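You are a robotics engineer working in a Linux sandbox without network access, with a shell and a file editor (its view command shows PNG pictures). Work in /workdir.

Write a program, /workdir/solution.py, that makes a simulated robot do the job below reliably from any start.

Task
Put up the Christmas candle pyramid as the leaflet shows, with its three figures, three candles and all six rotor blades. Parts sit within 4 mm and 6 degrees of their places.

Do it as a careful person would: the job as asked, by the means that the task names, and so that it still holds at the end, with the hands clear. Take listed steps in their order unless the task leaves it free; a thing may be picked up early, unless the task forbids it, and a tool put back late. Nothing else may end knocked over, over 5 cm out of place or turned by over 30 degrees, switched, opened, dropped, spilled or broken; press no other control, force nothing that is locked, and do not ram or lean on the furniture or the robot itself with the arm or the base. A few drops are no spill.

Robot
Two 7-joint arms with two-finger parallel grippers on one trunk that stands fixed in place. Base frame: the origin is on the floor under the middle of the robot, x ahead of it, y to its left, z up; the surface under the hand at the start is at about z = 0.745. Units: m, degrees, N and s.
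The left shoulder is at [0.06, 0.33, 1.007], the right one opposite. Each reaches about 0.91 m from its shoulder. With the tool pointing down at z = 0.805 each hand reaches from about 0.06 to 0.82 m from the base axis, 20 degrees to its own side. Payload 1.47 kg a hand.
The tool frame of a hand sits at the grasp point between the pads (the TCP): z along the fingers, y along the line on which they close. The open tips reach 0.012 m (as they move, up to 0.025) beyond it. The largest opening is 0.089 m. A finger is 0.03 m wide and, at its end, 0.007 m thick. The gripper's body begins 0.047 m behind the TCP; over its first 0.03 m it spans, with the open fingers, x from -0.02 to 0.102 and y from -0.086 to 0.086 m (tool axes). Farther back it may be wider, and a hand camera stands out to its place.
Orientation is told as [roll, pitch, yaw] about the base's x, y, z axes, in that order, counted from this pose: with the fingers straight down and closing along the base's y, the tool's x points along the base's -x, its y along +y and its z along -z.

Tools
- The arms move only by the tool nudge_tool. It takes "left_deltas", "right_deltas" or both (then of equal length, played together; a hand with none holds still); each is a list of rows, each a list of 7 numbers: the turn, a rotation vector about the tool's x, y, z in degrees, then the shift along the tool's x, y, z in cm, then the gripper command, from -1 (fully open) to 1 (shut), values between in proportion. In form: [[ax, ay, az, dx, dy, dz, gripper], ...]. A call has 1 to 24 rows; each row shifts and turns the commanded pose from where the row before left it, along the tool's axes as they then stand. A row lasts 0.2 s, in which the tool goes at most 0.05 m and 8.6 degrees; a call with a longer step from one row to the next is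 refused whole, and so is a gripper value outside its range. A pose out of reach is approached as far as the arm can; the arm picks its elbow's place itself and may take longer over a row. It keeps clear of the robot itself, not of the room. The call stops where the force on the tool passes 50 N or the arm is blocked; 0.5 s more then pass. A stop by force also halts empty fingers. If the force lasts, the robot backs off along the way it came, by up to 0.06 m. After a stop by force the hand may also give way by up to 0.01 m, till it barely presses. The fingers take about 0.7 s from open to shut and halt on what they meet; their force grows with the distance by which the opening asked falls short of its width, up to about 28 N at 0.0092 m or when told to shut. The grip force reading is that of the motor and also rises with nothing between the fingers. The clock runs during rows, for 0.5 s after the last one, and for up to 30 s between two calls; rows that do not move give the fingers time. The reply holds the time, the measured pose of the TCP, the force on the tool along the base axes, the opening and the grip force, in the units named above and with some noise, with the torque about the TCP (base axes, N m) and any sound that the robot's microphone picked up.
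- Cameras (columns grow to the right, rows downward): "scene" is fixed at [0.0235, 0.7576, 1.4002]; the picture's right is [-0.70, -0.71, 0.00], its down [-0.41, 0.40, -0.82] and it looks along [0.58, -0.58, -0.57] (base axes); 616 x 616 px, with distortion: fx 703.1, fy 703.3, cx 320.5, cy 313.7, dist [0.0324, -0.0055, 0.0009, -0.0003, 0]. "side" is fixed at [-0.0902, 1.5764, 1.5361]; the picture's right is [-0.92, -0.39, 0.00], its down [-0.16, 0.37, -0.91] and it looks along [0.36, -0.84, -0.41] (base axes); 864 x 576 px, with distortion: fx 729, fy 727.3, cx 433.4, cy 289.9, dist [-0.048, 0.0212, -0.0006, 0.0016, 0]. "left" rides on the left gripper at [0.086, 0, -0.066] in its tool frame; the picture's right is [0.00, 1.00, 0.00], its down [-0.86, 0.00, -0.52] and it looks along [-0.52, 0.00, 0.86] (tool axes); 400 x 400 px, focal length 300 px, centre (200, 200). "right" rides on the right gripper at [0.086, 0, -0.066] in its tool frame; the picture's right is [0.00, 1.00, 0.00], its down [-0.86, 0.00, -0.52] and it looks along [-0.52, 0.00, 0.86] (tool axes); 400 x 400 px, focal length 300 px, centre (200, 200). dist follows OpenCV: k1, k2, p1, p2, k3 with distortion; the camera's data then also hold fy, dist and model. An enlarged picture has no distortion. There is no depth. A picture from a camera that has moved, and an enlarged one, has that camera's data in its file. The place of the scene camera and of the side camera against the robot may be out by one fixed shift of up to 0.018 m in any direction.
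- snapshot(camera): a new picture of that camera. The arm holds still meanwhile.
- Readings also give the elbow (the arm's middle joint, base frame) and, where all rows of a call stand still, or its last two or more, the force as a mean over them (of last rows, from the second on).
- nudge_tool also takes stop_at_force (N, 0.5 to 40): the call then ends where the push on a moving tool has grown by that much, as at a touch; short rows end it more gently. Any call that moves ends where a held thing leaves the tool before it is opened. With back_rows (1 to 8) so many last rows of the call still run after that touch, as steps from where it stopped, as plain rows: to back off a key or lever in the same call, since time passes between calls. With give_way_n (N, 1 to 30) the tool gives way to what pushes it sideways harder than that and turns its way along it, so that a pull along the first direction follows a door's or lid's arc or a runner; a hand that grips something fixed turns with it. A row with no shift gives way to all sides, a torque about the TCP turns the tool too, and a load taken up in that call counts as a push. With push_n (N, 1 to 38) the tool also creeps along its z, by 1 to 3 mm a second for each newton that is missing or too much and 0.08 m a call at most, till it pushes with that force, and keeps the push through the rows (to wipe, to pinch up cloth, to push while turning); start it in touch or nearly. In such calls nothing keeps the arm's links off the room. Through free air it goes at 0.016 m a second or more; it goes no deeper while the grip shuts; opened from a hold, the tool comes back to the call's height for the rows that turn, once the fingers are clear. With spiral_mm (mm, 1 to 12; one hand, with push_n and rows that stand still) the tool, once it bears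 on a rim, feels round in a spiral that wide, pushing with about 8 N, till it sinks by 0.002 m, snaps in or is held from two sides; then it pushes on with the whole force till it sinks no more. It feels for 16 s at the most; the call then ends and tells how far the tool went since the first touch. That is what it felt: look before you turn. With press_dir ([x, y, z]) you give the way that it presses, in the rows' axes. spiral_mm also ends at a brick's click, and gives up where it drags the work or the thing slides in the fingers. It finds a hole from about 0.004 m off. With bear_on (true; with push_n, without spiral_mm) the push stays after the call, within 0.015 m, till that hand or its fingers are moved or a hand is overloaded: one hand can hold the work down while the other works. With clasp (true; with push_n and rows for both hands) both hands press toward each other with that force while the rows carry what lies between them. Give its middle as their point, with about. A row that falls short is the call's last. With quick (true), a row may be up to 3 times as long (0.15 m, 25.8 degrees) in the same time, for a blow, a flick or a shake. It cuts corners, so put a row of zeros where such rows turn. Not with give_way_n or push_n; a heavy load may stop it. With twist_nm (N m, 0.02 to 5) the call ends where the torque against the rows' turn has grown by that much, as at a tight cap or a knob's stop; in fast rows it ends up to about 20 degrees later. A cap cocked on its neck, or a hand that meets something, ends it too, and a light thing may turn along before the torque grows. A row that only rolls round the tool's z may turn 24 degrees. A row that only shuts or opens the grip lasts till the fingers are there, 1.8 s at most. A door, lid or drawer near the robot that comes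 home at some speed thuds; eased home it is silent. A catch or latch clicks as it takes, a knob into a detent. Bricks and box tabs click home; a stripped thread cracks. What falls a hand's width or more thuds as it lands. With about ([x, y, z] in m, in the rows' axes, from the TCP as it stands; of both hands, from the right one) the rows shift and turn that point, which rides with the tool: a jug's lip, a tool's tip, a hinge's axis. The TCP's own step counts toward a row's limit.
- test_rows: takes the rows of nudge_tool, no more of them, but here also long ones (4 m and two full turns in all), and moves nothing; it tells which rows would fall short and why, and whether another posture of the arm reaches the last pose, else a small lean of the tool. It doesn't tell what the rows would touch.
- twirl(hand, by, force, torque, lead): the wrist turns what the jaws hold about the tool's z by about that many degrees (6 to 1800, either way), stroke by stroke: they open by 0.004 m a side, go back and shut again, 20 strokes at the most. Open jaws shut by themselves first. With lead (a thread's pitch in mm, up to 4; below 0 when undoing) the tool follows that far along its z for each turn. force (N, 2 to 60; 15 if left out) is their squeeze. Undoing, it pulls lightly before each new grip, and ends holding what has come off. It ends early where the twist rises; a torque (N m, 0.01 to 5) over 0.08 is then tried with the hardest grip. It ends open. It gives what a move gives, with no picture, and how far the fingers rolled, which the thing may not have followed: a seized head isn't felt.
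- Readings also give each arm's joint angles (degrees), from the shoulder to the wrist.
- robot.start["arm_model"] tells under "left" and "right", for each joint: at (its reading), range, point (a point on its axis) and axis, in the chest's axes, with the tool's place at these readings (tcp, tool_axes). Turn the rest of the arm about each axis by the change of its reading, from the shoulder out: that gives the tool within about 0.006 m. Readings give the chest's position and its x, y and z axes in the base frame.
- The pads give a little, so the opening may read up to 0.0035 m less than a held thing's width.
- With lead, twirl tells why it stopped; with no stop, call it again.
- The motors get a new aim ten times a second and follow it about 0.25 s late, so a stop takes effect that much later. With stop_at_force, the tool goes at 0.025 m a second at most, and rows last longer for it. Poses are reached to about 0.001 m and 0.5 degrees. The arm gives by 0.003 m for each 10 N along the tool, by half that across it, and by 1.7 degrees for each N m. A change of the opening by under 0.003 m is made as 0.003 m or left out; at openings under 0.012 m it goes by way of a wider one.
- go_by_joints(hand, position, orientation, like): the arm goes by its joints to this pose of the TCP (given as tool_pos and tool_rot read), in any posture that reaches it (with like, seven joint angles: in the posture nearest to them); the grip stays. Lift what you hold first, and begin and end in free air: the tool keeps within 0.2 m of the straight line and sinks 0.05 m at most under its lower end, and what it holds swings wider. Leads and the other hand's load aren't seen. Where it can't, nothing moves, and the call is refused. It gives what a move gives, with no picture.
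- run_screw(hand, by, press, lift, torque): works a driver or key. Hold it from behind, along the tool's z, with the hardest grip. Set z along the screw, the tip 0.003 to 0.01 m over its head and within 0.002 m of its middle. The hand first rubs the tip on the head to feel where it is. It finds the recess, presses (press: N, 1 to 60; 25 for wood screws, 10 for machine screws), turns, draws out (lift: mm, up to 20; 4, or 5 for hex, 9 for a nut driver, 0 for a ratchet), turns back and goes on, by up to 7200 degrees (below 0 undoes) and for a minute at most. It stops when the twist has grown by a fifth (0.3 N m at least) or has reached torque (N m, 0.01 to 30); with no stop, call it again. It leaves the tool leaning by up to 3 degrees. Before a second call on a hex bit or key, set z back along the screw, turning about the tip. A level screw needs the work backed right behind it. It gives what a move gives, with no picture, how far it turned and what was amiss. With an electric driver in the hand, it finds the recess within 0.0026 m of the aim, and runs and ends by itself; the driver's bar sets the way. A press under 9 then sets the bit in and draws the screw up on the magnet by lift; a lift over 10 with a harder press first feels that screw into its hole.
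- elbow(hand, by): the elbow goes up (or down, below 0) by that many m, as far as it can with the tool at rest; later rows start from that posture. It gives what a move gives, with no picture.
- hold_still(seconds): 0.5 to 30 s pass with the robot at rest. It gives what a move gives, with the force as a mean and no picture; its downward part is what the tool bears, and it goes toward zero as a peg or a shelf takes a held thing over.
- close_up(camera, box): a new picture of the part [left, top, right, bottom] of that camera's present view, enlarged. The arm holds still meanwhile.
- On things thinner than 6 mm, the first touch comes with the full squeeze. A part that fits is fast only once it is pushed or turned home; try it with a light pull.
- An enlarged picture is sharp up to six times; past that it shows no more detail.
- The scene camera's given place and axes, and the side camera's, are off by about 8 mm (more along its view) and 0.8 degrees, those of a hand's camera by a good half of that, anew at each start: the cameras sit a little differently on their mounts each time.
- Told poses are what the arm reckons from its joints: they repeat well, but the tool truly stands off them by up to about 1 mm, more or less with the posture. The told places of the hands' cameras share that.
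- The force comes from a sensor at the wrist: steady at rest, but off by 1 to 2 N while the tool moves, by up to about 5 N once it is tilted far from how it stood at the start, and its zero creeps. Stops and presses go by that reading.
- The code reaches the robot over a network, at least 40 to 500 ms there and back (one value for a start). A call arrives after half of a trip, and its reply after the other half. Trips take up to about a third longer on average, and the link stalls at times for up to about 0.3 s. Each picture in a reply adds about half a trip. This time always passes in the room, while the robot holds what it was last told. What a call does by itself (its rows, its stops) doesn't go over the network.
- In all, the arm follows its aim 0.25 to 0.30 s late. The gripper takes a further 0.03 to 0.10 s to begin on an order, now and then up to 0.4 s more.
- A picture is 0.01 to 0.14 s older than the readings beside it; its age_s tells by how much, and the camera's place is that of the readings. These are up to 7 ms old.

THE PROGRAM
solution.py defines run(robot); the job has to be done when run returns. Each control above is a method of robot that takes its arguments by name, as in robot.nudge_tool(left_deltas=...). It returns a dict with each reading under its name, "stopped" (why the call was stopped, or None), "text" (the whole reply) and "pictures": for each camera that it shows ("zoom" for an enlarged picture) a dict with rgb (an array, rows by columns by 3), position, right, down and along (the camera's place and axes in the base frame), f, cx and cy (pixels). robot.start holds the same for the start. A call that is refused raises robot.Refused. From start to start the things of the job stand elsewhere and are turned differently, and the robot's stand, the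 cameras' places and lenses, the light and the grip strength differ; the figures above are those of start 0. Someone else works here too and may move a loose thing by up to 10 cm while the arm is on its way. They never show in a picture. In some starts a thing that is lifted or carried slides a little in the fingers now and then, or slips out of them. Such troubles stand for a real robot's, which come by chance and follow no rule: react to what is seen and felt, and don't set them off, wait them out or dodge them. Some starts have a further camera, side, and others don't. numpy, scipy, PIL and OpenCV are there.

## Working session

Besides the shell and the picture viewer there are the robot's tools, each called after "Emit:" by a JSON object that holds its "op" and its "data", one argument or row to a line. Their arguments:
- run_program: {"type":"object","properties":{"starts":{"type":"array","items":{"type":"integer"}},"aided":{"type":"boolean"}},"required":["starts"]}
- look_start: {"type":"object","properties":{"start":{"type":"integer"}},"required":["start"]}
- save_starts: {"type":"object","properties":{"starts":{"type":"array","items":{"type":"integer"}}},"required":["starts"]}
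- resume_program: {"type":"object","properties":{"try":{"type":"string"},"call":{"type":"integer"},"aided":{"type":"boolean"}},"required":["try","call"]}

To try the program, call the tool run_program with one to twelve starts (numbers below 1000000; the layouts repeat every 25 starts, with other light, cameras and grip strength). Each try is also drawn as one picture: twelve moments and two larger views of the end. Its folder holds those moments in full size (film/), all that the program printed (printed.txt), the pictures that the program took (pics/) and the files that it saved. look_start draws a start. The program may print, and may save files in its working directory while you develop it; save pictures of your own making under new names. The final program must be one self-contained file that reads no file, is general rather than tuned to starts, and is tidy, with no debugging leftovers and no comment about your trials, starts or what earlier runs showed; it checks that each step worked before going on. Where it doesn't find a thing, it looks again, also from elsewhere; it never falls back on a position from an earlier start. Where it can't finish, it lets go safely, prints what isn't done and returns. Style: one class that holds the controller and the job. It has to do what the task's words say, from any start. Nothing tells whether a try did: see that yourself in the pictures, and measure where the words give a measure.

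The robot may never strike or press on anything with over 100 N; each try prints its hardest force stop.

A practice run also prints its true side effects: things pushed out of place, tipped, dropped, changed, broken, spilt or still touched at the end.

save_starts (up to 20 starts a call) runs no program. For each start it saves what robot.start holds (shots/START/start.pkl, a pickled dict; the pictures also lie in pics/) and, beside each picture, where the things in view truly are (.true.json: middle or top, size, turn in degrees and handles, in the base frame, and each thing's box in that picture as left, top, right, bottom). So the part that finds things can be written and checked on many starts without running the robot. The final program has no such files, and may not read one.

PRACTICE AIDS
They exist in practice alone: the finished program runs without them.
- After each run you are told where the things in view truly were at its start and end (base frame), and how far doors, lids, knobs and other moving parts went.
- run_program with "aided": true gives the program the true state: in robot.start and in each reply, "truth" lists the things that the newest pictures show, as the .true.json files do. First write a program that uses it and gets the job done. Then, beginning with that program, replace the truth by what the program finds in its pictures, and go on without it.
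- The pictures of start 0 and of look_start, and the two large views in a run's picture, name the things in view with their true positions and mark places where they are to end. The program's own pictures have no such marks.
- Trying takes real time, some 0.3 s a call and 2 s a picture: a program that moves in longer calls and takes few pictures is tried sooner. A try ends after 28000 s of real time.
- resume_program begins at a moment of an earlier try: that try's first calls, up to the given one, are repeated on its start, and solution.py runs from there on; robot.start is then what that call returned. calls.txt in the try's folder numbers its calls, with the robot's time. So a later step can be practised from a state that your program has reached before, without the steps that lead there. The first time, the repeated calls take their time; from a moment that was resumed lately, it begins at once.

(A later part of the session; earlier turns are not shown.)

```bash
cd /workdir && cat src/d_find.py src/d_grip.py
```

```text
# ---------------------------------------------------------------- finding things

# Ranges of (redness, yellowness, brightness) against the table's wood, in logarithmic units.
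COLOURS = {
    "pale": [(-0.25, -0.055), (-0.12, 0.35), (-0.7, 9)], "dark": [(0.065, 0.25), (-0.25, 0.05), (-9, -0.1)],
    "red": [(0.2, 9), (-9, 0.15), (-9, 9)], "green": [(-9, -0.35), (-0.04, 0.3), (-9, 9)],
    "blue": [(-0.2, 0.0), (-0.55, -0.25), (-9, 0.1)], "white": [(-0.07, 0.03), (-0.25, -0.12), (0.05, 9)],
    "black": [(-0.12, 0.03), (-0.35, -0.12), (-9, 0.1)], "brass": [(-9, 0.1), (0.25, 9), (-9, 9)],
    "steel": [(-0.2, 0.1), (-0.4, 0.1), (-9, 9)]}
SIGHT_LINES = np.array([polar(np.sqrt(1 - z * z), 137.508 * i) + z * UP
                        for i, z in enumerate(np.linspace(-0.99, 0.99, 120))])
PROBES = 128
FIXTURES = ("plinth", "frame tray", "blade tray", "leaflet")
KIT = dict.fromkeys(FIXTURES, 1) | {"turntable": 1, "hub": 1, "yoke": 1, "blade": 6, "candle": 3, "fir": 2, "snowman": 1,
                                    "pillar": 3, "shaft": 1}


def make_view(rgb, pose, f, centre, tool, gap):
    return Record(rgb=rgb, tone=cv2.GaussianBlur(np.log(rgb.astype(np.float32) + 25), (0, 0), 0.7), pose=pose, f=f,
                  centre=centre, tool=tool, gap=gap, hand=[(FINGER, tool @ side) for side in finger_poses(gap)], maps=None)


def tints(view):
    red, green, blue = np.moveaxis(view.tone, -1, 0)
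    return np.dstack([red - green - 0.65 * (green - blue), green - blue, (red + green + blue) / 3])


def table_tint(views):
    """The colour of the table's wood as a camera renders it."""
    values = np.vstack([tints(view)[::3, ::3].reshape(-1, 3) for view in views])
    return np.median(values[(np.abs(values[:, 0] - 0.07) < 0.1) & (np.abs(values[:, 1] - 0.27) < 0.17)], 0)


def blank(mask, view, points):
    """Clears the part of a mask that the points enclose."""
    points = points[apply(inverse(view.pose), points)[:, 2] > 0.01]
    if len(points):
        cv2.fillConvexPoly(mask, cv2.convexHull(project(view, points).astype(np.int32)), 0)


def study(view, wood):
    """Gives a view its maps: colours, edges by direction (coarse to fine), and what the hand leaves free."""
    tint = tints(view) - wood
    colours = [np.exp(-0.5 * np.sum(((tint - np.clip(tint, *np.transpose(ranges))) / [0.025, 0.05, 0.15]) ** 2, -1))
               for ranges in COLOURS.values()]
    right, down = (cv2.Sobel(view.tone, cv2.CV_32F, *order) / 4 for order in ((1, 0), (0, 1)))
    slopes = [norm(right * np.sin(angle) - down * np.cos(angle)) for angle in np.arange(8) * np.pi / 8]
    peak = cv2.dilate(np.max(slopes, 0), np.ones((3, 3), np.uint8)) + 1e-6
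    edges = []
    for across, lengthwise in zip(slopes, np.roll(slopes, 4, 0)):
        strength = np.maximum(across - 1.5 * lengthwise, 0) ** 2
        edges.append((strength / (strength + 0.06 ** 2) * (across / peak) ** 3).astype(np.float32))
    levels = []
    for width in (4, 2, 1):
        wide = [cv2.GaussianBlur(cv2.dilate(e, np.ones((2 * width - 1,) * 2, np.uint8)), (0, 0), 0.6 * width)
                for e in edges]
        levels.append([e - 0.6 * cv2.GaussianBlur(e, (0, 0), 3 + 3 * width) for e in wide])
    free = np.ones(view.rgb.shape[:2], np.uint8)
    knuckles = hand_balls(view.gap)[len(HAND_BALLS):].reshape(2, -1, 4)
    for (_, pose), balls in zip(view.hand, knuckles[::-1]):
        rims = (balls[:, None, :3] + 1.4 * balls[:, None, 3:] * SIGHT_LINES).reshape(-1, 3)
        for points in (apply(pose, FINGER_POINTS), apply(view.tool, rims)):
            blank(free, view, points)
    free = cv2.erode(free, np.ones((7, 7), np.uint8), borderValue=0)
    view.maps = Record(colours=np.float32(colours), edges=np.float32(levels), free=free)


def explain(view, thing):
    """Takes the edges and the face of a known thing out of the search for others."""
    if thing.kind == "leaflet":
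        blank(view.maps.free, view, apply(thing.pose, thing.shape.edges[:, 0]))
    points, ways = visible_edges(view, thing.shape, thing.pose, (), 3000)
    pixels = project(view, points)
    bins = heading(project(view, points + MM * ways) - pixels) / 22.5
    height, width = view.maps.free.shape
    for direction in range(8):
        x, y = np.round(pixels[np.abs((bins - direction + 4) % 8 - 4) < 1.4]).astype(int).T
        away = np.ones((height, width), np.uint8)
        away[y, x] = 0
        away = cv2.distanceTransform(away, cv2.DIST_L2, 3) - (3 if "tray" in thing.kind else 0)
        for level, reach in zip(view.maps.edges, (5, 3.5, 2.5)):
            level[direction][away < reach] = 0
    for colour in set(thing.shape.colours):
        pixels = project(view, apply(thing.pose, thing.shape.skin[thing.shape.colours == colour]))
        x, y = np.round(pixels[framed(view, pixels)]).astype(int).T
        face = np.zeros((height, width), np.uint8)
        face[y, x] = 1
        chances = view.maps.colours[list(COLOURS).index(colour)]
        np.minimum(chances, 1 - 0.65 * cv2.dilate(face, np.ones((7, 7), np.uint8)), chances, casting="unsafe")


def main_colour(shape):
    names, counts = np.unique(shape.colours, return_counts=True)
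    return names[np.argmax(counts)]


def probes(shape, lines):
    """Test points for each sight line: just outside the outline, on the faces, and on the edges (in pairs)."""
    if not hasattr(shape, "probes"):
        shape.probes = np.full((len(SIGHT_LINES), 4, PROBES, 3), np.nan, np.float32)
        shape.labels = np.full((len(SIGHT_LINES), 2, PROBES), list(COLOURS).index(main_colour(shape)))
    luck, alone = np.random.default_rng(0), [(shape, np.eye(4))]
    for line in np.unique(lines[np.isnan(shape.probes[lines, 0, 0, 0])]):
        way = SIGHT_LINES[line]
        eye, edges = shape.middle + 2 * way, shape.edges
        weight = norm(np.cross(edges[:, 1], way)) * ((edges[:, 2] @ way) * (edges[:, 3] @ way) <= 0)
        edges = edges[luck.choice(len(edges), 3 * PROBES, p=weight / weight.sum())]
        halo = edges[:, 0] + unit(np.cross(edges[:, 1], way)) * luck.choice([-5 * MM, 5 * MM], (len(edges), 1))
        halo = halo[~hidden(halo - 2 * shape.radius * unit(eye - halo), eye, alone)]
        edges = edges[~hidden(edges[:, 0], eye, alone)]
        faces = luck.choice(len(shape.skin), 6 * PROBES)
        faces = faces[luck.random(len(faces)) < shape.distance(shape.skin[faces] + 1.5 * MM * way) / (1.5 * MM) + 0.02]
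        faces = np.resize(faces[~hidden(shape.skin[faces], eye, alone)], PROBES)
        shape.probes[line] = [np.resize(points, (PROBES, 3))
                              for points in (halo, shape.skin[faces], edges[:, 0], edges[:, 0] + MM * edges[:, 1])]
        shape.labels[line, 1] = [list(COLOURS).index(colour) for colour in shape.colours[faces]]
    return shape.probes, shape.labels


def likeness(shape, poses, views, level):
    """How well the views show the shape at each of the poses, by its outline and its colours."""
    count = PROBES >> (2 - level)
    sums, seen = np.zeros((2, len(poses), 3))
    middles = apply(poses, shape.middle[None])[:, 0]
    for view in views:
        sights, (height, width) = view.pose[:3, 3] - middles, view.maps.free.shape
        shown = np.flatnonzero(framed(view, project(view, middles), -view.f * shape.radius / norm(sights)[:, None]))
        for batch in np.array_split(shown, len(shown) // 3000 + 1):
            lines = np.argmax(np.sum(poses[batch, :3, :3] * sights[batch, :, None], 1) @ SIGHT_LINES.T, 1)
            points, labels = probes(shape, lines)
            points = apply(np.float32(inverse(view.pose) @ poses[batch]), points[lines, :, :count].reshape(-1, 4 * count, 3))
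            x, y = (np.reshape(points[..., i] / points[..., 2] * float(view.f) + float(view.centre[i]), (-1, 4, count))
                    for i in (0, 1))
            way = (np.arctan2(y[:, 3] - y[:, 2], x[:, 3] - x[:, 2]) * (8 / np.pi) + 8.5).astype(np.int32) & 7
            spot = (np.clip(y[:, :3] + 0.5, 0, height - 1).astype(np.int32) * width
                    + np.clip(x[:, :3] + 0.5, 0, width - 1).astype(np.int32))
            free = view.maps.free.take(spot)
            values = np.hstack([view.maps.colours.take(labels[lines, :, :count] * (height * width) + spot[:, :2]),
                                view.maps.edges[level].take(way[:, None] * (height * width) + spot[:, 2:])])
            sums[batch] += np.mean(values * free, 2)
            seen[batch] += np.mean(free, 2)
    halo, colour, edge = (sums / (seen + [0.01, 0.25, 0.25])).T
    return (edge + 0.06) * (colour + 0.25) * (1 - 0.7 * halo)


def resting_turns(kind, count, luck):
    """Random ways in which a thing of that kind may stand or lie."""
    roll, pitch, lies = np.zeros(count), np.zeros(count), luck.random(count) < 0.6
    if kind == "blade":
        roll[lies] = luck.choice([-32, -32, -32, 148, 58, -122], lies.sum()) + luck.normal(0, 12, lies.sum())
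        pitch[lies] = luck.uniform(-8, 14, lies.sum())
    elif kind in ("fir", "snowman"):
        pitch[lies] = luck.uniform(60, 115, lies.sum())
    elif kind in ("candle", "pillar", "shaft"):
        pitch[lies] = luck.normal(90, 4, lies.sum())
    poses = np.tile(np.eye(4), (count, 1, 1))
    poses[:, :3, :3] = Rotation.from_euler("xyz", np.c_[roll, pitch, luck.uniform(0, 360, count)], degrees=True).as_matrix()
    return poses


def lowest(shape, poses):
    """How far above the table the shape's lowest point is at each pose."""
    if not hasattr(shape, "hull"):
        shape.hull = shape.skin[np.unique(np.argmax(shape.skin @ np.vstack([SIGHT_LINES, -UP]).T, 0))]
    return (poses[..., 2, :3] @ shape.hull.T).min(-1) + poses[..., 2, 3] - TABLE


def first_poses(kind, views, count, luck):
    """Resting poses that put a point of the thing on a pixel of its colour, near an edge."""
    shape, poses = SHAPES[kind], resting_turns(kind, count, luck)
    colour = main_colour(shape)
    weights = np.array([view.maps.colours[list(COLOURS).index(colour)] ** 3 * view.maps.free
                        * np.clip(view.maps.edges[0].max(0), 0.01, 0.3) for view in views], float) + 1e-9
    index, y, x = np.unravel_index(luck.choice(weights.size, count, p=weights.ravel() / weights.sum()), weights.shape)
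    poses[:, 2, 3] = luck.uniform(0, 0 if kind in FIXTURES else 12 * MM, count) - lowest(shape, poses)
    points = apply(poses, luck.choice(shape.skin[shape.colours == colour], (count, 1)))[:, 0]
    for i, view in enumerate(views):
        mine, eye = index == i, view.pose[:3, 3]
        rays = np.c_[(np.c_[x[mine], y[mine]] - view.centre) / view.f, np.ones(mine.sum())] @ view.pose[:3, :3].T
        poses[mine, :3, 3] += eye + rays * (points[mine, 2:] - eye[2]) / np.minimum(rays[:, 2:], -0.05) - points[mine]
    return poses


def candidates(kind, views, centre, reach, luck):
    """The likeliest poses of things of one kind within reach of a centre, bred from random guesses."""
    shape = SHAPES[kind]
    poses = first_poses(kind, views, 30000, luck)
    tilts = 0.0 if kind in FIXTURES else 1.0
    for scatter, level, kept, brood in ((8, 0, 400, 16), (5, 0, 200, 24), (3.5, 0, 120, 30), (2.5, 1, 80, 40),
                                        (1.8, 1, 50, 50), (1.2, 1, 40, 60), (0.8, 2, 30, 60), (0, 2, 30, 0)):
        middles = apply(poses, shape.middle[None])[:, 0]
        lift = lowest(shape, poses)
        near = np.flatnonzero((norm((middles - centre)[:, :2]) < reach) & (lift > -4 * MM) & (lift < 30 * MM))
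        poses, middles = poses[near], middles[near]
        scores = likeness(shape, poses, views, level)
        order = np.argsort(-scores)[:40 * kept]
        niches = np.c_[middles[order, :2] / (8 * MM + 0.1 * shape.radius), 1.6 * poses[order, :3, 2]]
        if kind == "blade" or kind in FIXTURES:
            niches = np.c_[niches, 1.6 * poses[order, :2, 0]]
        best = order[np.sort(np.unique(np.round(niches), axis=0, return_index=True)[1])[:kept]]
        if not brood or not len(best):
            return list(zip(scores[best], poses[best]))
        parents, pivots = np.repeat(poses[best], brood, 0), np.repeat(middles[best], brood, 0)
        steps = luck.normal(0, scatter * MM, (len(parents), 6)) * luck.uniform(0.3, 1.2, (len(parents), 1))
        steps *= [1, 1, 0.2 + 0.6 * tilts, tilts, tilts, 1]
        turns = Rotation.from_rotvec(steps[:, 3:] * 1.5 / shape.radius).as_matrix()
        parents[:, :3, :3] = turns @ parents[:, :3, :3]
        parents[:, :3, 3] = (turns @ (parents[:, :3, 3] - pivots)[..., None])[..., 0] + pivots + steps[:, :3]
        poses = np.vstack([poses[best], parents])


def overlap(shape, pose, things):
    """The share of a shape's surface that lies on or inside other things."""
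    points = apply(pose, shape.skin[::len(shape.skin) // 300 + 1])
    return np.mean(clearance(dots(points)[:, None], things, 0.01, table=False) < 1.0 * MM)


def detect(kind, views, centre, reach, known, luck):
    """Things of one kind that the views show apart from the known ones, the clearest first."""
    shape, found, tried = SHAPES[kind], [], []
    others = [(thing.shape, thing.pose) for thing in known if thing.kind not in FIXTURES]
    tilts = 0.2 if kind in FIXTURES else 4
    for _, pose in candidates(kind, views, centre, reach, luck):
        if len(tried) < 3 + 2 * KIT[kind] and overlap(shape, pose, known + tried) < 0.45:
            shown = [view for view in views
                     if framed(view, project(view, apply(pose, shape.middle)), -view.f * shape.radius / 0.4)]
            pose, support = fit([(view, shape, np.eye(4)) for view in shown], pose, (2, 2, 3, tilts, tilts, 3), others=others)
            tried.append(Record(kind=kind, shape=shape, pose=pose, parent=None, seat=None, failures=0,
                                merit=support * likeness(shape, pose[None], views, 2)[0]))
    for thing in sorted(tried, key=lambda thing: -thing.merit):
        if overlap(shape, thing.pose, known + found) < 0.45:
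            found.append(thing)
    return found


# ---------------------------------------------------------------- grips and seats

ORDER = (("turntable",), ("snowman", "fir"), ("candle",), ("pillar",), ("shaft",), ("yoke",), ("hub",), ("blade",))
# What takes each part, the places on it, and how far the part slides in.
SEATS = {
    "turntable": ("plinth", around(0, 18, 1), 9 * MM), "fir": ("turntable", around(32, 3, 3), 8 * MM),
    "snowman": ("turntable", around(32, 3, 3), 8 * MM), "candle": ("plinth", around(77, 18, 3), 13 * MM),
    "pillar": ("plinth", around(66, 6, 3, 60), 10 * MM), "shaft": ("turntable", around(0, 14, 1), 20 * MM),
    "yoke": ("plinth", around(0, 123, 1, 60), 32 * MM), "hub": ("shaft", around(0, 113, 1), 10 * MM),
    "blade": ("hub", around(18, 14, 6), 11 * MM)}
TIP = tip_depth(0.014)
BACK_OFF = shift(0, 0, -0.045)
LIFT = 0.03
SLACK = 4 * MM


def rod_grips(low, high, width):
    """Grips across a round part whose pads cover it from low to high (mm)."""
    grips = []
    for pitch, margin, aside in product(range(-60, 91, 10), (6, 3), (0, 5)):
        across, lengthwise = (high - low) / 2 * np.abs(polar(1, pitch)[1::-1])
        if across + aside < 13.5 and (pitch or not aside):
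            pose = (shift(0, 0, (low + high) / 2 * MM) @ leaning(0, pitch)
                    @ shift(np.sign(pitch) * aside * MM, 0, (lengthwise + margin) * MM - TIP))
            grips.append(Record(pose=pose, width=width * MM,
                                cost=((pitch - 25) / 50) ** 2 + 0.4 * (margin < 6) + 0.02 * aside))
    return grips


def bar_grips(first, last, height, width, places, floors):
    """Grips with the pads' lower corners on the sides of a bar that runs along x (mm)."""
    face = MM * np.array(list(product(np.arange(first, last), [0], np.arange(0.5, height))))
    grips = []
    for azimuth, pitch, x, z in product((0, 180), (-25, -15, 5, 15, 25, 35, 45, 55), places, floors):
        pose = shift(x * MM, 0, z * MM) @ leaning(azimuth, pitch) @ shift(np.sign(pitch) * 16 * MM, 0, -TIP)
        local = apply(inverse(pose), face)
        area = np.sum((np.abs(local[:, 0]) < 14.6 * MM) & (local[:, 2] < TIP - MM))
        if area > 30:
            grips.append(Record(pose=pose, width=width * MM, cost=60 / area + ((pitch - 30) / 60) ** 2))
    return grips


def usable(kind, grips):
    """The grips in which only the pads touch the part."""
    part = [Record(shape=SHAPES[kind], pose=np.eye(4))]
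    balls = carried(np.array([grip.pose for grip in grips]), whole_hand(grips[0].width + 3 * MM))
    return [grip for grip, gap in zip(grips, clearance(balls, part, table=False)) if gap > 1.1 * MM]


GRIPS = {kind: usable(kind, grips) for kind, grips in {
    "turntable": rod_grips(19, 33, 22), "fir": rod_grips(16, 29, 25), "snowman": rod_grips(17, 27, 23),
    "candle": rod_grips(32, 49, 14), "pillar": rod_grips(97, 117, 14), "shaft": rod_grips(94, 112, 10),
    "hub": rod_grips(29, 38, 15.8), "yoke": bar_grips(15, 55, 8, 15.6, (22, 28, 34, 40, 46), (1.5,)),
    "blade": bar_grips(-4, 23, 10.3, 8.8, range(-4, 23, 3), (-2, 1.5, 4))}.items()}


def spins(kind):
    """Turns about a part's own axis after which it looks, or serves, the same."""
    return np.array(around(0, 0, {"blade": 1, "yoke": 3}.get(kind, 24)))


def levelled(pose):
    """The pose of a round part, spun about its axis until its y is level."""
    return pose @ turn("z", heading(pose[2, :2]))
```

```bash
cd /workdir && cat src/e_job.py
```

```text
# ---------------------------------------------------------------- the controller and the job

class Setback(Exception):
    """A step failed in a way that a fresh look and another try may mend."""


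class PyramidBuilder:
    def __init__(self, robot):
        self.robot = robot
        self.state = robot.start
        self.arms = {hand: arm_chain(robot.start, hand) for hand in HANDS}
        self.opening = dict.fromkeys(HANDS, WIDEST)
        self.mount_error = dict.fromkeys(HANDS, np.eye(4))
        self.wood = {}
        self.held = dict.fromkeys(HANDS)
        self.parked = dict.fromkeys(HANDS, False)
        self.things = []
        self.luck = np.random.default_rng(0)
        scene = robot.start["pictures"]["scene"]
        eye, sight = np.array(scene["position"]), np.array(scene["along"])
        self.bench = turn("z", heading(eye + sight * (TABLE - eye[2]) / sight[2])) @ shift(0.65, 0, TABLE)

    # ------------------------------------------------------------ readings

    def tool(self, hand):
        pose = shift(*self.state[hand + "_tool_pos"])
        pose[:3, :3] = Rotation.from_euler("xyz", self.state[hand + "_tool_rot"], degrees=True).as_matrix()
        return pose @ TOOL_DOWN

    def joints(self, hand):
        return np.radians(self.state[hand + "_joint angles"])

    def gap(self, hand):
        return self.state[hand + "_finger_gap"]

    def force(self, hand):
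        return np.array(self.state[hand + "_ft_force"])

    # ------------------------------------------------------------ what is where

    def all_of(self, *kinds):
        return [thing for thing in self.things if thing.kind in kinds]

    def obstacles(self, *but):
        return [thing for thing in self.things if all(thing is not other for other in (*self.held.values(), *but))]

    def children(self, parent):
        return [thing for thing in self.things if thing.parent is parent]

    def relocate(self, thing, pose):
        """Notes a thing's new pose; what is mounted on it goes along."""
        for child in self.children(thing):
            self.relocate(child, pose @ inverse(thing.pose) @ child.pose)
        thing.pose = pose

    def forget(self, thing):
        for child in self.children(thing):
            self.forget(child)
        self.things = [other for other in self.things if other is not thing]

    def missing(self):
        return [kind for kind, count in KIT.items() if len(self.all_of(kind)) < count]

    # ------------------------------------------------------------ moving

    def nudge(self, hand, rows, **options):
        grip = 1 - 2 * self.opening[hand] / WIDEST
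        rows = [[*map(float, row), float(np.clip(grip, -1, 1))] for row in rows]
        self.state = self.robot.nudge_tool(**{hand + "_deltas": rows}, **options)
        self.check_load(hand)

    def check_load(self, hand):
        load = self.held[hand]
        if load and self.gap(hand) < 0.5 * load.width:
            self.held[hand] = None
            self.forget(load)
            raise Setback(f"the {load.kind} slipped out of the fingers")

    def set_jaws(self, hand, opening):
        self.opening[hand] = opening
        self.nudge(hand, np.zeros((1, 6)))

    def glide(self, hand, goal, step=10 * MM, touch=None):
        """Moves the tool along a straight line; False if something stopped it."""
        change, self.parked[hand] = inverse(self.tool(hand)) @ goal, False
        twist = Rotation.from_matrix(change[:3, :3]).as_rotvec()
        count = int(max(norm(change[:3, 3]) / step, np.degrees(norm(twist)) / 4)) + 1
        rows = [np.r_[np.degrees(twist), 100 * Rotation.from_rotvec(-twist * i / count).apply(change[:3, 3])] / count
                for i in range(count)]
        for first in range(0, count, 24):
            self.nudge(hand, rows[first:first + 24], **({"stop_at_force": touch} if touch else {}))
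            if self.state["stopped"]:
                return False
        return True

    def swing(self, hand, joints):
        pose, self.parked[hand] = forward(self.arms[hand], joints[None])[0][0], False
        angles = Rotation.from_matrix((pose @ TOOL_DOWN)[:3, :3]).as_euler("xyz", degrees=True)
        try:
            self.state = self.robot.go_by_joints(hand=hand, position=pose[:3, 3].tolist(), orientation=angles.tolist(),
                                                 like=np.degrees(joints).tolist())
        except self.robot.Refused as refusal:
            raise Setback(f"the {hand} arm could not take its way") from refusal
        self.check_load(hand)
        if self.state["stopped"]:
            raise Setback(f"the {hand} arm was stopped on its way")

    def arm_balls(self, hand, joints):
        """Balls round an arm, its fingers and what it holds, for rows of joint angles."""
        balls, load = whole_hand(self.gap(hand)), self.held[hand]
        if load:
            balls = np.vstack([balls, dots(apply(load.in_hand, thinned(load.shape.skin, 5 * MM)))])
        return np.hstack([carried(forward(self.arms[hand], joints)[0], balls), link_balls(self.arms[hand], joints)])

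    def room(self, hand, joints):
        """How far the arm stays from everything else, for rows of joint angles."""
        other = HANDS[hand == "left"]
        mine = self.arm_balls(hand, joints)
        theirs = self.arm_balls(other, self.joints(other)[None])[0]
        big, theirs = mine[:, mine[0, :, 3] > 15 * MM], theirs[theirs[:, 3] > 15 * MM]
        apart = norm(big[:, :, None, :3] - theirs[:, :3]) - big[:, :, None, 3] - theirs[:, 3]
        return np.minimum(clearance(mine, self.obstacles()), apart.min((1, 2)) - 0.04)

    def is_free(self, hand, path, margin):
        """Whether a run of postures keeps the margin, or gains on it from ends that have less."""
        room, tools = self.room(hand, path), forward(self.arms[hand], path)[0][:, :3, 3]
        return np.all(room >= np.min([np.full(len(path), margin), room[0] - 2 * MM + 0.1 * norm(tools - tools[0]),
                                      room[-1] - 2 * MM + 0.1 * norm(tools - tools[-1])], 0))

    def raised(self, hand, joints, height):
        """A posture like this one with the tool at least that high, drawn in if need be."""
        pose = forward(self.arms[hand], joints[None])[0][0]
        rise = height - pose[2, 3]
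        if rise < 5 * MM:
            return joints
        inward = polar(1, heading(self.arms[hand].points[0] - pose[:3, 3]))
        poses = [shift(*(rise * UP + back * inward)) @ pose for back in (0, 0.03, 0.08, -0.05)]
        found, strain = solve(self.arms[hand], np.array(poses), joints)
        return found[np.argmax(np.isfinite(strain))] if np.isfinite(strain).any() else joints

    def route(self, hand, goal):
        """The lowest free way by the joints to the goal posture, as a list of postures, or None."""
        start = self.joints(hand)
        floor = forward(self.arms[hand], np.array([start, goal]))[0][:, 2, 3].min()
        for rise in (0, 0.03, 0.06, 0.09, 0.13, 0.18, 0.24, 0.32):
            stops = [start, self.raised(hand, start, floor + rise), self.raised(hand, goal, floor + rise), goal]
            stops = [start] + [b for a, b in zip(stops, stops[1:]) if np.abs(b - a).max() > 1e-6]
            path = np.vstack([start] + [np.linspace(a, b, 3 + int(np.abs(b - a).max() / 0.02))
                                        for a, b in zip(stops, stops[1:])])
            if self.is_free(hand, path, 0.025):
                return stops
        return None

    def travel(self, hand, goal):
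        """Goes to a posture in short hops; False, without moving, if no way is free."""
        stops = self.route(hand, goal)
        if stops is None:
            return False
        for a, b in zip(stops, stops[1:]):
            hops = int(np.max(np.abs(b - a) / np.radians([30, 30, 30, 40, 50, 40, 60]))) + 1
            for joints in np.linspace(a, b, hops + 1)[1:]:
                self.swing(hand, joints)
        return True

    def go_to(self, hand, poses):
        """Goes to the first of the poses to which there is a free way; False if there is none."""
        joints, strain = solve(self.arms[hand], np.array(poses))
        joints = joints[np.isfinite(strain)]
        free = joints[self.room(hand, joints) > 0.015] if len(joints) else []
        return any(self.travel(hand, goal) for goal in free[:4])

    def move(self, hand, pose):
        """Goes to a pose: straight if it is near and the line is free, else by the joints."""
        tool = self.tool(hand)
        step = np.r_[(inverse(tool) @ pose)[:3, 3], Rotation.from_matrix((inverse(tool) @ pose)[:3, :3]).as_rotvec()]
        if norm(step[:3]) < 0.15 and norm(step[3:]) < 0.3:
            line = [tool @ screw(step * share) for share in np.linspace(0, 1, 3 + int(norm(step[:3]) / (6 * MM)))]
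            path, strain = solve(self.arms[hand], np.array(line), self.joints(hand))
            if np.isfinite(strain).all() and self.is_free(hand, path, 6 * MM):
                if not self.glide(hand, pose, 15 * MM):
                    raise Setback(f"the {hand} arm was stopped on its way")
                return
        joints, strain = solve(self.arms[hand], pose)
        if not (np.isfinite(strain[0]) and self.travel(hand, joints[0])):
            raise Setback(f"the {hand} arm found no free way")

    def park(self, hand):
        shoulder = self.arms[hand].points[0]
        outward = np.sign(shoulder[1])
        self.parked[hand] = self.go_to(hand, [
            shift(*(shoulder + polar(0.38, outward * side) + 0.1 * UP)) @ leaning(outward * side, 15)
            for side in (25, 40, 10)])

    def clear_for(self, hand):
        other = HANDS[hand == "left"]
        if not self.parked[other]:
            self.park(other)

    # ------------------------------------------------------------ looking

    def camera(self, hand, tool):
        return Record(pose=tool @ inverse(self.mount_error[hand]) @ CAMERA, f=300, centre=200)

    def picture(self, hand, points=None):
        """A view from a hand's camera, enlarged on the given points if there are any."""
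        tool = self.tool(hand)
        if points is None:
            shot = self.robot.snapshot(camera=hand)["pictures"][hand]
        else:
            pixels = np.clip(project(self.camera(hand, tool), points), 0, 400)
            size = int(np.clip(np.ptp(pixels, axis=0).max() + 24, 68, 400))
            left, top = np.clip((pixels.min(0) + pixels.max(0) - size) / 2, 0, 400 - size).astype(int).tolist()
            shot = self.robot.close_up(camera=hand, box=[left, top, left + size, top + size])["pictures"]["zoom"]
        told = shift(*shot["position"])
        told[:3, :3] = Rotation.from_matrix(np.transpose([shot["right"], shot["down"], shot["along"]])).as_matrix()
        view = make_view(np.asarray(shot["rgb"]), tool @ inverse(self.mount_error[hand]) @ inverse(tool) @ told,
                         shot["f"], np.array([shot["cx"], shot["cy"]]) - 0.5, tool, self.gap(hand))
        view.side = hand
        if self.held[hand]:
            view.hand.append((self.held[hand].shape, tool @ self.held[hand].in_hand))
        return view

    def calibrate(self, hand):
        """Finds how the camera really sits on its mount, from pictures of the hand's own fingers."""
        self.mount_error[hand], sights = np.eye(4), []
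        for opening in (WIDEST, 0.03):
            self.set_jaws(hand, opening)
            self.nudge(hand, np.zeros((2, 6)))
            for pose in finger_poses(self.gap(hand)):
                corners = MM * np.array(list(product((-19, 19), (-40, 3), (-2, 14))))
                view = self.picture(hand, apply(self.tool(hand) @ pose, corners))
                view.pose, view.hand = inverse(view.tool) @ view.pose, []
                sights.append((view, FINGER, pose))
        self.mount_error[hand], support = mount_error(sights)
        return support

    def viewpoints(self, hand, target, distance, slant, side):
        """Tool poses from which the camera shows the target clear of the fingers, the handiest first."""
        natural = heading(target - self.arms[hand].points[0])
        sight = apply(CAMERA, distance * unit(np.array([0, -0.2, 1])))
        return [shift(*target) @ leaning(natural + side + more_side, 32 + slant + more_slant) @ shift(*-sight)
                for more_slant, more_side in sorted(product((0, -10, 10, -20, 20, -30), (0, 25, -25, 50, -50)),
                                                    key=lambda change: 2 * abs(change[0]) + abs(change[1]))]

    def survey(self, shots):
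        """Wide views, each of a (target, distance, slant, side), taken by the nearer hand."""
        views = []
        for hand in sorted(HANDS, key=self.parked.get):
            mine = [shot for shot in shots if (shot[0][1] > 0) == (hand == "left")]
            if mine:
                self.clear_for(hand)
                self.set_jaws(hand, 0.006)
            while mine:
                shot = mine.pop(np.argmin([norm(shot[0] - self.tool(hand)[:3, 3]) for shot in mine]))
                if self.go_to(hand, self.viewpoints(hand, *shot)):
                    views.append(self.picture(hand))
        return views

    def prepare(self, views):
        """Readies views for a search, with the known things taken out of them."""
        for view in views:
            if view.side not in self.wood:
                self.wood[view.side] = table_tint([other for other in views if other.side == view.side])
            study(view, self.wood[view.side])
            for thing in self.things:
                explain(view, thing)
        return views

    def confirm(self, guess):
        """The thing as two close views show it, or None if it is not there."""
        middle = apply(guess.pose, guess.shape.middle)
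        views = self.prepare(self.survey([(middle, 0.16 + guess.shape.radius, 25, side) for side in (35, -35)]))
        found = detect(guess.kind, views, middle, 0.04, self.things, self.luck) if views else []
        return found[0] if found and found[0].merit > 0.13 else None

    def recognise(self, kinds, views, centre, reach):
        """Adds the missing things of these kinds that the views show; doubtful ones get a closer look."""
        for kind, doubts in product(kinds, (0, 0, 2, 2)):
            if kind not in self.missing() or not views:
                continue
            for guess in detect(kind, views, centre, reach, self.things, self.luck):
                if kind not in self.missing() or overlap(guess.shape, guess.pose, self.things) > 0.45:
                    continue
                thing = guess if guess.merit > 0.16 else None
                if not thing and doubts and guess.merit > 0.04:
                    thing, doubts = self.confirm(guess), doubts - 1
                elif not thing:
                    break
                if thing:
                    self.things.append(thing)
                for view in views:
                    explain(view, thing or guess)

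    def take_stock(self):
        """Looks over the whole bench for whatever is not accounted for."""
        jitter = self.luck.uniform(-0.04, 0.04, 2) * bool(self.things)
        spots = [apply(self.bench, np.r_[jitter + spot, 0]) for spot in product((-0.11, 0.13), (-0.42, -0.24, -0.06, 0.12, 0.32))]
        views = self.prepare(self.survey([(spot, 0.42, 0, 0) for spot in spots]))
        self.recognise(FIXTURES, views, self.bench[:3, 3], 0.65)
        shots = [(apply(tray.pose, np.array([0.08, 0, 0.04])), 0.3, 30, side)
                 for tray in self.all_of("frame tray") for side in (30, -30)]
        shots += [(apply(tray.pose, np.array([x, y, 0.02])), 0.3, 20, side) for tray in self.all_of("blade tray")
                  for x, y, side in ((-0.11, 0.1, -50), (-0.11, -0.1, 50), (0.1, 0, 0))]
        views += self.prepare(self.survey(shots))
        self.recognise(KIT, views, self.bench[:3, 3], 0.65)

    def surroundings(self, *but):
        return [(thing.shape, thing.pose) for thing in self.obstacles(*but)]

    def outlooks(self, hand, base, points, seen):
        """Two tool poses near base, turned like it, that show the points well: a far one, then a near one."""
        level = unit(np.cross(base[:3, 1], UP)), unit(np.cross(UP, np.cross(base[:3, 1], UP)))
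        steps = np.array([MM * (a * level[0] + b * level[1] + c * UP)
                          for a, b, c in product((-40, -20, 0, 20, 40), (-45, -22, 0, 22, 45), (0, 25, 60))])
        poses = np.array([shift(*step) @ base for step in steps])
        joints, strain = solve(self.arms[hand], poses)
        good = np.flatnonzero(np.isfinite(strain))
        good = good[self.room(hand, joints[good]) > 8 * MM] if len(good) else good
        if len(good) < 2:
            raise Setback("there is no place to look from")
        mine = [(FINGER, pose) for pose in finger_poses(self.gap(hand))]
        mine += [(load.shape, load.in_hand) for load in [self.held[hand]] if load]
        others, worth = [other for other in self.surroundings(*seen) if other[0].radius < 0.1], []
        for pose in poses[good]:
            camera = self.camera(hand, pose)
            shown = np.all(np.abs(project(camera, points) - [200, 175]) < [185, 160], 1)
            worth.append(np.mean(shown & ~hidden(points, camera.pose[:3, 3], others + [(s, pose @ p) for s, p in mine])))
        steps, poses, worth = steps[good], poses[good], np.array(worth)
        near = np.argmax(worth - 5 * norm(steps))
        sight = unit(points.mean(0) - self.camera(hand, poses[near]).pose[:3, 3])
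        far = np.argmax(worth + 12 * np.minimum(norm(np.cross(steps - steps[near], sight)), 0.04) + 2 * steps[:, 2])
        return poses[far], poses[near]

    # ------------------------------------------------------------ planning

    def free_seats(self, kind):
        """The open places for a part of this kind: what takes it, and the place's number."""
        parent = self.all_of(SEATS[kind][0])[0]
        taken = [child.seat for child in self.children(parent)]
        return parent, [seat for seat in SEATS[kind][1] if not any(np.allclose(seat, other) for other in taken)]

    def postures(self, hand, tools, rise):
        """Joint angles for tool poses, and the worst strain there, backed off and lifted by rise."""
        joints, strain = solve(self.arms[hand], tools)
        for others in (tools @ BACK_OFF, shift(0, 0, rise) @ tools):
            live = np.isfinite(strain)
            strain[live] = np.maximum(strain[live], solve(self.arms[hand], others[live], joints[live])[1])
        return joints, strain

    def crowding(self, hand, tools, joints, opening, rise, obstacles):
        """A cost for how near the hand comes to things on its way in and up; infinite if it would touch."""
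        gaps = clearance(link_balls(self.arms[hand], joints), obstacles) - 8 * MM
        ways = [tools @ shift(0, 0, -back * MM) for back in (0, 8, 18, 30, 45)]
        for poses in ways + [shift(0, 0, rise * share) @ tools for share in (0.3, 0.6, 1)]:
            live = gaps > MM
            if live.any():
                gaps[live] = np.minimum(gaps[live], clearance(carried(poses[live], whole_hand(opening)), obstacles, 12 * MM))
        return np.where(gaps > MM, 1.5 * np.exp(-np.maximum(gaps - MM, 0) / (3 * MM)), np.inf)

    def plan(self, thing, goals, rise):
        """The handiest way to take a thing and bring it to one of the goal poses with one grip, or None."""
        grips, turns = GRIPS[thing.kind], spins(thing.kind)
        start = thing.pose if len(turns) < 24 else levelled(thing.pose)
        ends = np.array([goal @ spin for goal in goals for spin in turns])
        obstacles, options, best = self.obstacles(thing), [], Record(cost=np.inf)
        for hand in HANDS:
            sides = []
            for poses, lift in ((start @ turns, LIFT), (ends, rise)):
                tools = poses @ np.array([grip.pose for grip in grips])[:, None]
                joints, strain = self.postures(hand, tools.reshape(-1, 4, 4), lift)
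                sides.append(zip(tools, joints.reshape(len(grips), -1, 7), strain.reshape(len(grips), -1)))
            options += [(grip.cost + pick[2].min() + place[2].min(), hand, grip, pick, place)
                        for grip, pick, place in zip(grips, *sides)]
        for bound, hand, grip, *sides in sorted(options, key=lambda option: option[0]):
            if bound + 0.1 >= best.cost:
                break
            choices, cost = [], grip.cost
            for (tools, joints, strain), lift in zip(sides, (LIFT, rise)):
                live = np.flatnonzero(cost + strain < best.cost)
                if len(live):
                    costs = strain[live] + self.crowding(hand, tools[live], joints[live], grip.width + 2 * SLACK, lift, obstacles)
                    choices.append(live[np.argmin(costs)])
                cost += costs.min() if len(live) else np.inf
            if cost < best.cost:
                best = Record(cost=cost, hand=hand, thing=thing, width=grip.width, goal=choices[1] // len(turns),
                              grip=inverse(thing.pose) @ sides[0][0][choices[0]], tool=sides[1][0][choices[1]])
        return best if np.isfinite(best.cost) else None

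    # ------------------------------------------------------------ taking and placing

    def take(self, plan):
        """Looks closely at a thing, grips it and lifts it."""
        hand, thing = plan.hand, plan.thing
        self.clear_for(hand)
        self.set_jaws(hand, plan.width + 2 * SLACK)
        points = thinned(thing.shape.skin, thing.shape.radius / 3)
        far, near = self.outlooks(hand, thing.pose @ plan.grip @ BACK_OFF, apply(thing.pose, points), [thing])
        views = []
        for pose, zoom in ((far, False), (near, True)):
            self.move(hand, pose)
            views.append(self.picture(hand, apply(thing.pose, thing.shape.skin) if zoom else None))
            pose, support = fit([(view, thing.shape, np.eye(4)) for view in views], thing.pose, (2, 2, 2, 3, 3, 3),
                                others=self.surroundings(thing))
            if support < 0.4:
                self.forget(thing)
                raise Setback(f"the {thing.kind} is not where it was")
            thing.pose = pose
        goal = thing.pose @ plan.grip
        self.move(hand, goal @ shift(0, 0, -0.035))
        self.glide(hand, goal @ shift(0, 0, -0.012), 5 * MM, touch=5)
        if self.state["stopped"] or not self.glide(hand, goal, 3 * MM, touch=5):
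            self.glide(hand, goal @ BACK_OFF)
            raise Setback(f"the fingers met something on their way to the {thing.kind}")
        thing.in_hand, thing.width = inverse(self.tool(hand)) @ thing.pose, plan.width
        self.set_jaws(hand, 0)
        if abs(self.gap(hand) - plan.width + MM) > 3 * MM:
            self.set_jaws(hand, plan.width + 2 * SLACK)
            self.glide(hand, goal @ BACK_OFF)
            self.forget(thing)
            raise Setback(f"the fingers did not close on the {thing.kind}")
        thing.in_hand[1, 3] -= apply(thing.in_hand, apply(plan.grip, np.array([0, 0, TIP - 0.01])))[1]
        self.held[hand] = thing
        self.glide(hand, shift(0, 0, LIFT) @ self.tool(hand), 3 * MM, touch=15)

    def check_grip(self, hand, spread):
        """Measures how the held part sits in the fingers."""
        load = self.held[hand]
        view = self.picture(hand, apply(self.tool(hand) @ load.in_hand, load.shape.skin))
        view.hand.pop()
        pose, support = fit([(view, load.shape, np.eye(4))], view.tool @ load.in_hand, spread,
                            view.tool @ shift(0, 0, TIP - 0.012))
        load.in_hand = inverse(view.tool) @ pose
        return support

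    def seated(self, plan, parent, seat):
        """The tool pose, turned as planned, that puts the held part in its seat."""
        load, place = self.held[plan.hand], parent.pose @ seat
        spin = heading((inverse(place) @ plan.tool @ load.in_hand)[:2, 0])
        step = {"blade": 360, "yoke": 120}.get(load.kind, 1e-3)
        return place @ turn("z", step * round(spin / step)) @ inverse(load.in_hand)

    def place(self, plan, parent, seat):
        hand, thing = plan.hand, plan.thing
        depth = SEATS[thing.kind][2]
        self.check_grip(hand, (1, 0.5, 1, 1, 3, 1))
        group = [parent] + [child for child in self.children(parent) if child.kind == {"yoke": "pillar", "blade": "blade"}.get(thing.kind)]
        mouth = np.array([pose[:3, 3] for pose in around(8, depth / MM, 8)]) if thing.kind != "yoke" else apply(thing.pose * 0 + np.eye(4), np.array([p[:3, 3] for p in around(66, 10, 3)] + [[0, 0, depth]]))
        hover = shift(0, 0, depth + 12 * MM) @ self.seated(plan, parent, seat)
        views = []
        for pose, zoom in zip(self.outlooks(hand, hover, apply(parent.pose @ seat, mouth), group), (False, True)):
            self.move(hand, pose)
            views.append(self.picture(hand, apply(parent.pose @ seat, mouth * [3.5, 3.5, 1]) if zoom else None))
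            sights = [(view, member.shape, inverse(parent.pose) @ member.pose) for view in views for member in group]
            spread = {"plinth": (2, 2, 1.5, 0.3, 0.3, 1), "turntable": (2, 2, 1.5, 0.5, 0.5, 5), "shaft": (2, 2, 1.5, 1, 1, 1), "hub": (2, 2, 1.5, 2, 2, 5)}[parent.kind]
            pose, support = fit(sights, parent.pose, spread, others=self.surroundings(parent))
            if support < 0.4:
                raise Setback(f"the {parent.kind} is not where it was")
            self.relocate(parent, pose)
        self.move(hand, shift(0, 0, depth + 8 * MM) @ self.seated(plan, parent, seat))
        self.check_grip(hand, (1, 0.5, 1, 1, 2, 1))
        goal = self.seated(plan, parent, seat)
        self.glide(hand, shift(0, 0, depth + 3 * MM) @ goal, 2 * MM, touch=4)
        self.insert(hand, goal, depth)
        self.held[hand], thing.parent, thing.seat = None, parent, seat
        thing.pose = goal @ thing.in_hand
        self.set_jaws(hand, plan.width + 2 * SLACK)
        self.glide(hand, self.tool(hand) @ BACK_OFF, 5 * MM, touch=5)
        view = self.picture(hand, apply(thing.pose, thing.shape.skin))
        fit([(view, thing.shape, np.eye(4))], thing.pose, (1, 1, 1, 2, 2, 2), others=self.surroundings(thing))

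    def insert(self, hand, goal, depth):
        self.glide(hand, shift(0, 0, -2 * MM) @ goal, MM, touch=4)

    def install(self, kinds):
        """Puts one more part of these kinds in its place."""
        plans = []
        for thing in self.all_of(*kinds):
            if not thing.parent:
                parent, seats = self.free_seats(thing.kind)
                plans.append(self.plan(thing, [parent.pose @ seat for seat in seats], SEATS[thing.kind][2] + 0.02))
        plan = min(filter(None, plans), key=lambda plan: plan.cost, default=None)
        if not plan:
            raise Setback("no plan")
        self.take(plan)
        self.place(plan, parent, seats[plan.goal])

    def get_ready(self):
        for hand in HANDS:
            self.glide(hand, shift(0, 0, max(0, 1.08 - self.tool(hand)[2, 3])) @ self.tool(hand), 0.04)
        for hand in HANDS:
            self.park(hand)
        for hand, outward in (("right", -1), ("left", 1)):
            self.clear_for(hand)
            for side in (10, 25, -5):
                self.go_to(hand, [shift(0.58, outward * 0.2, 1.05) @ leaning(-outward * side, 48)])
                if self.calibrate(hand) > 0.62:
                    break
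```

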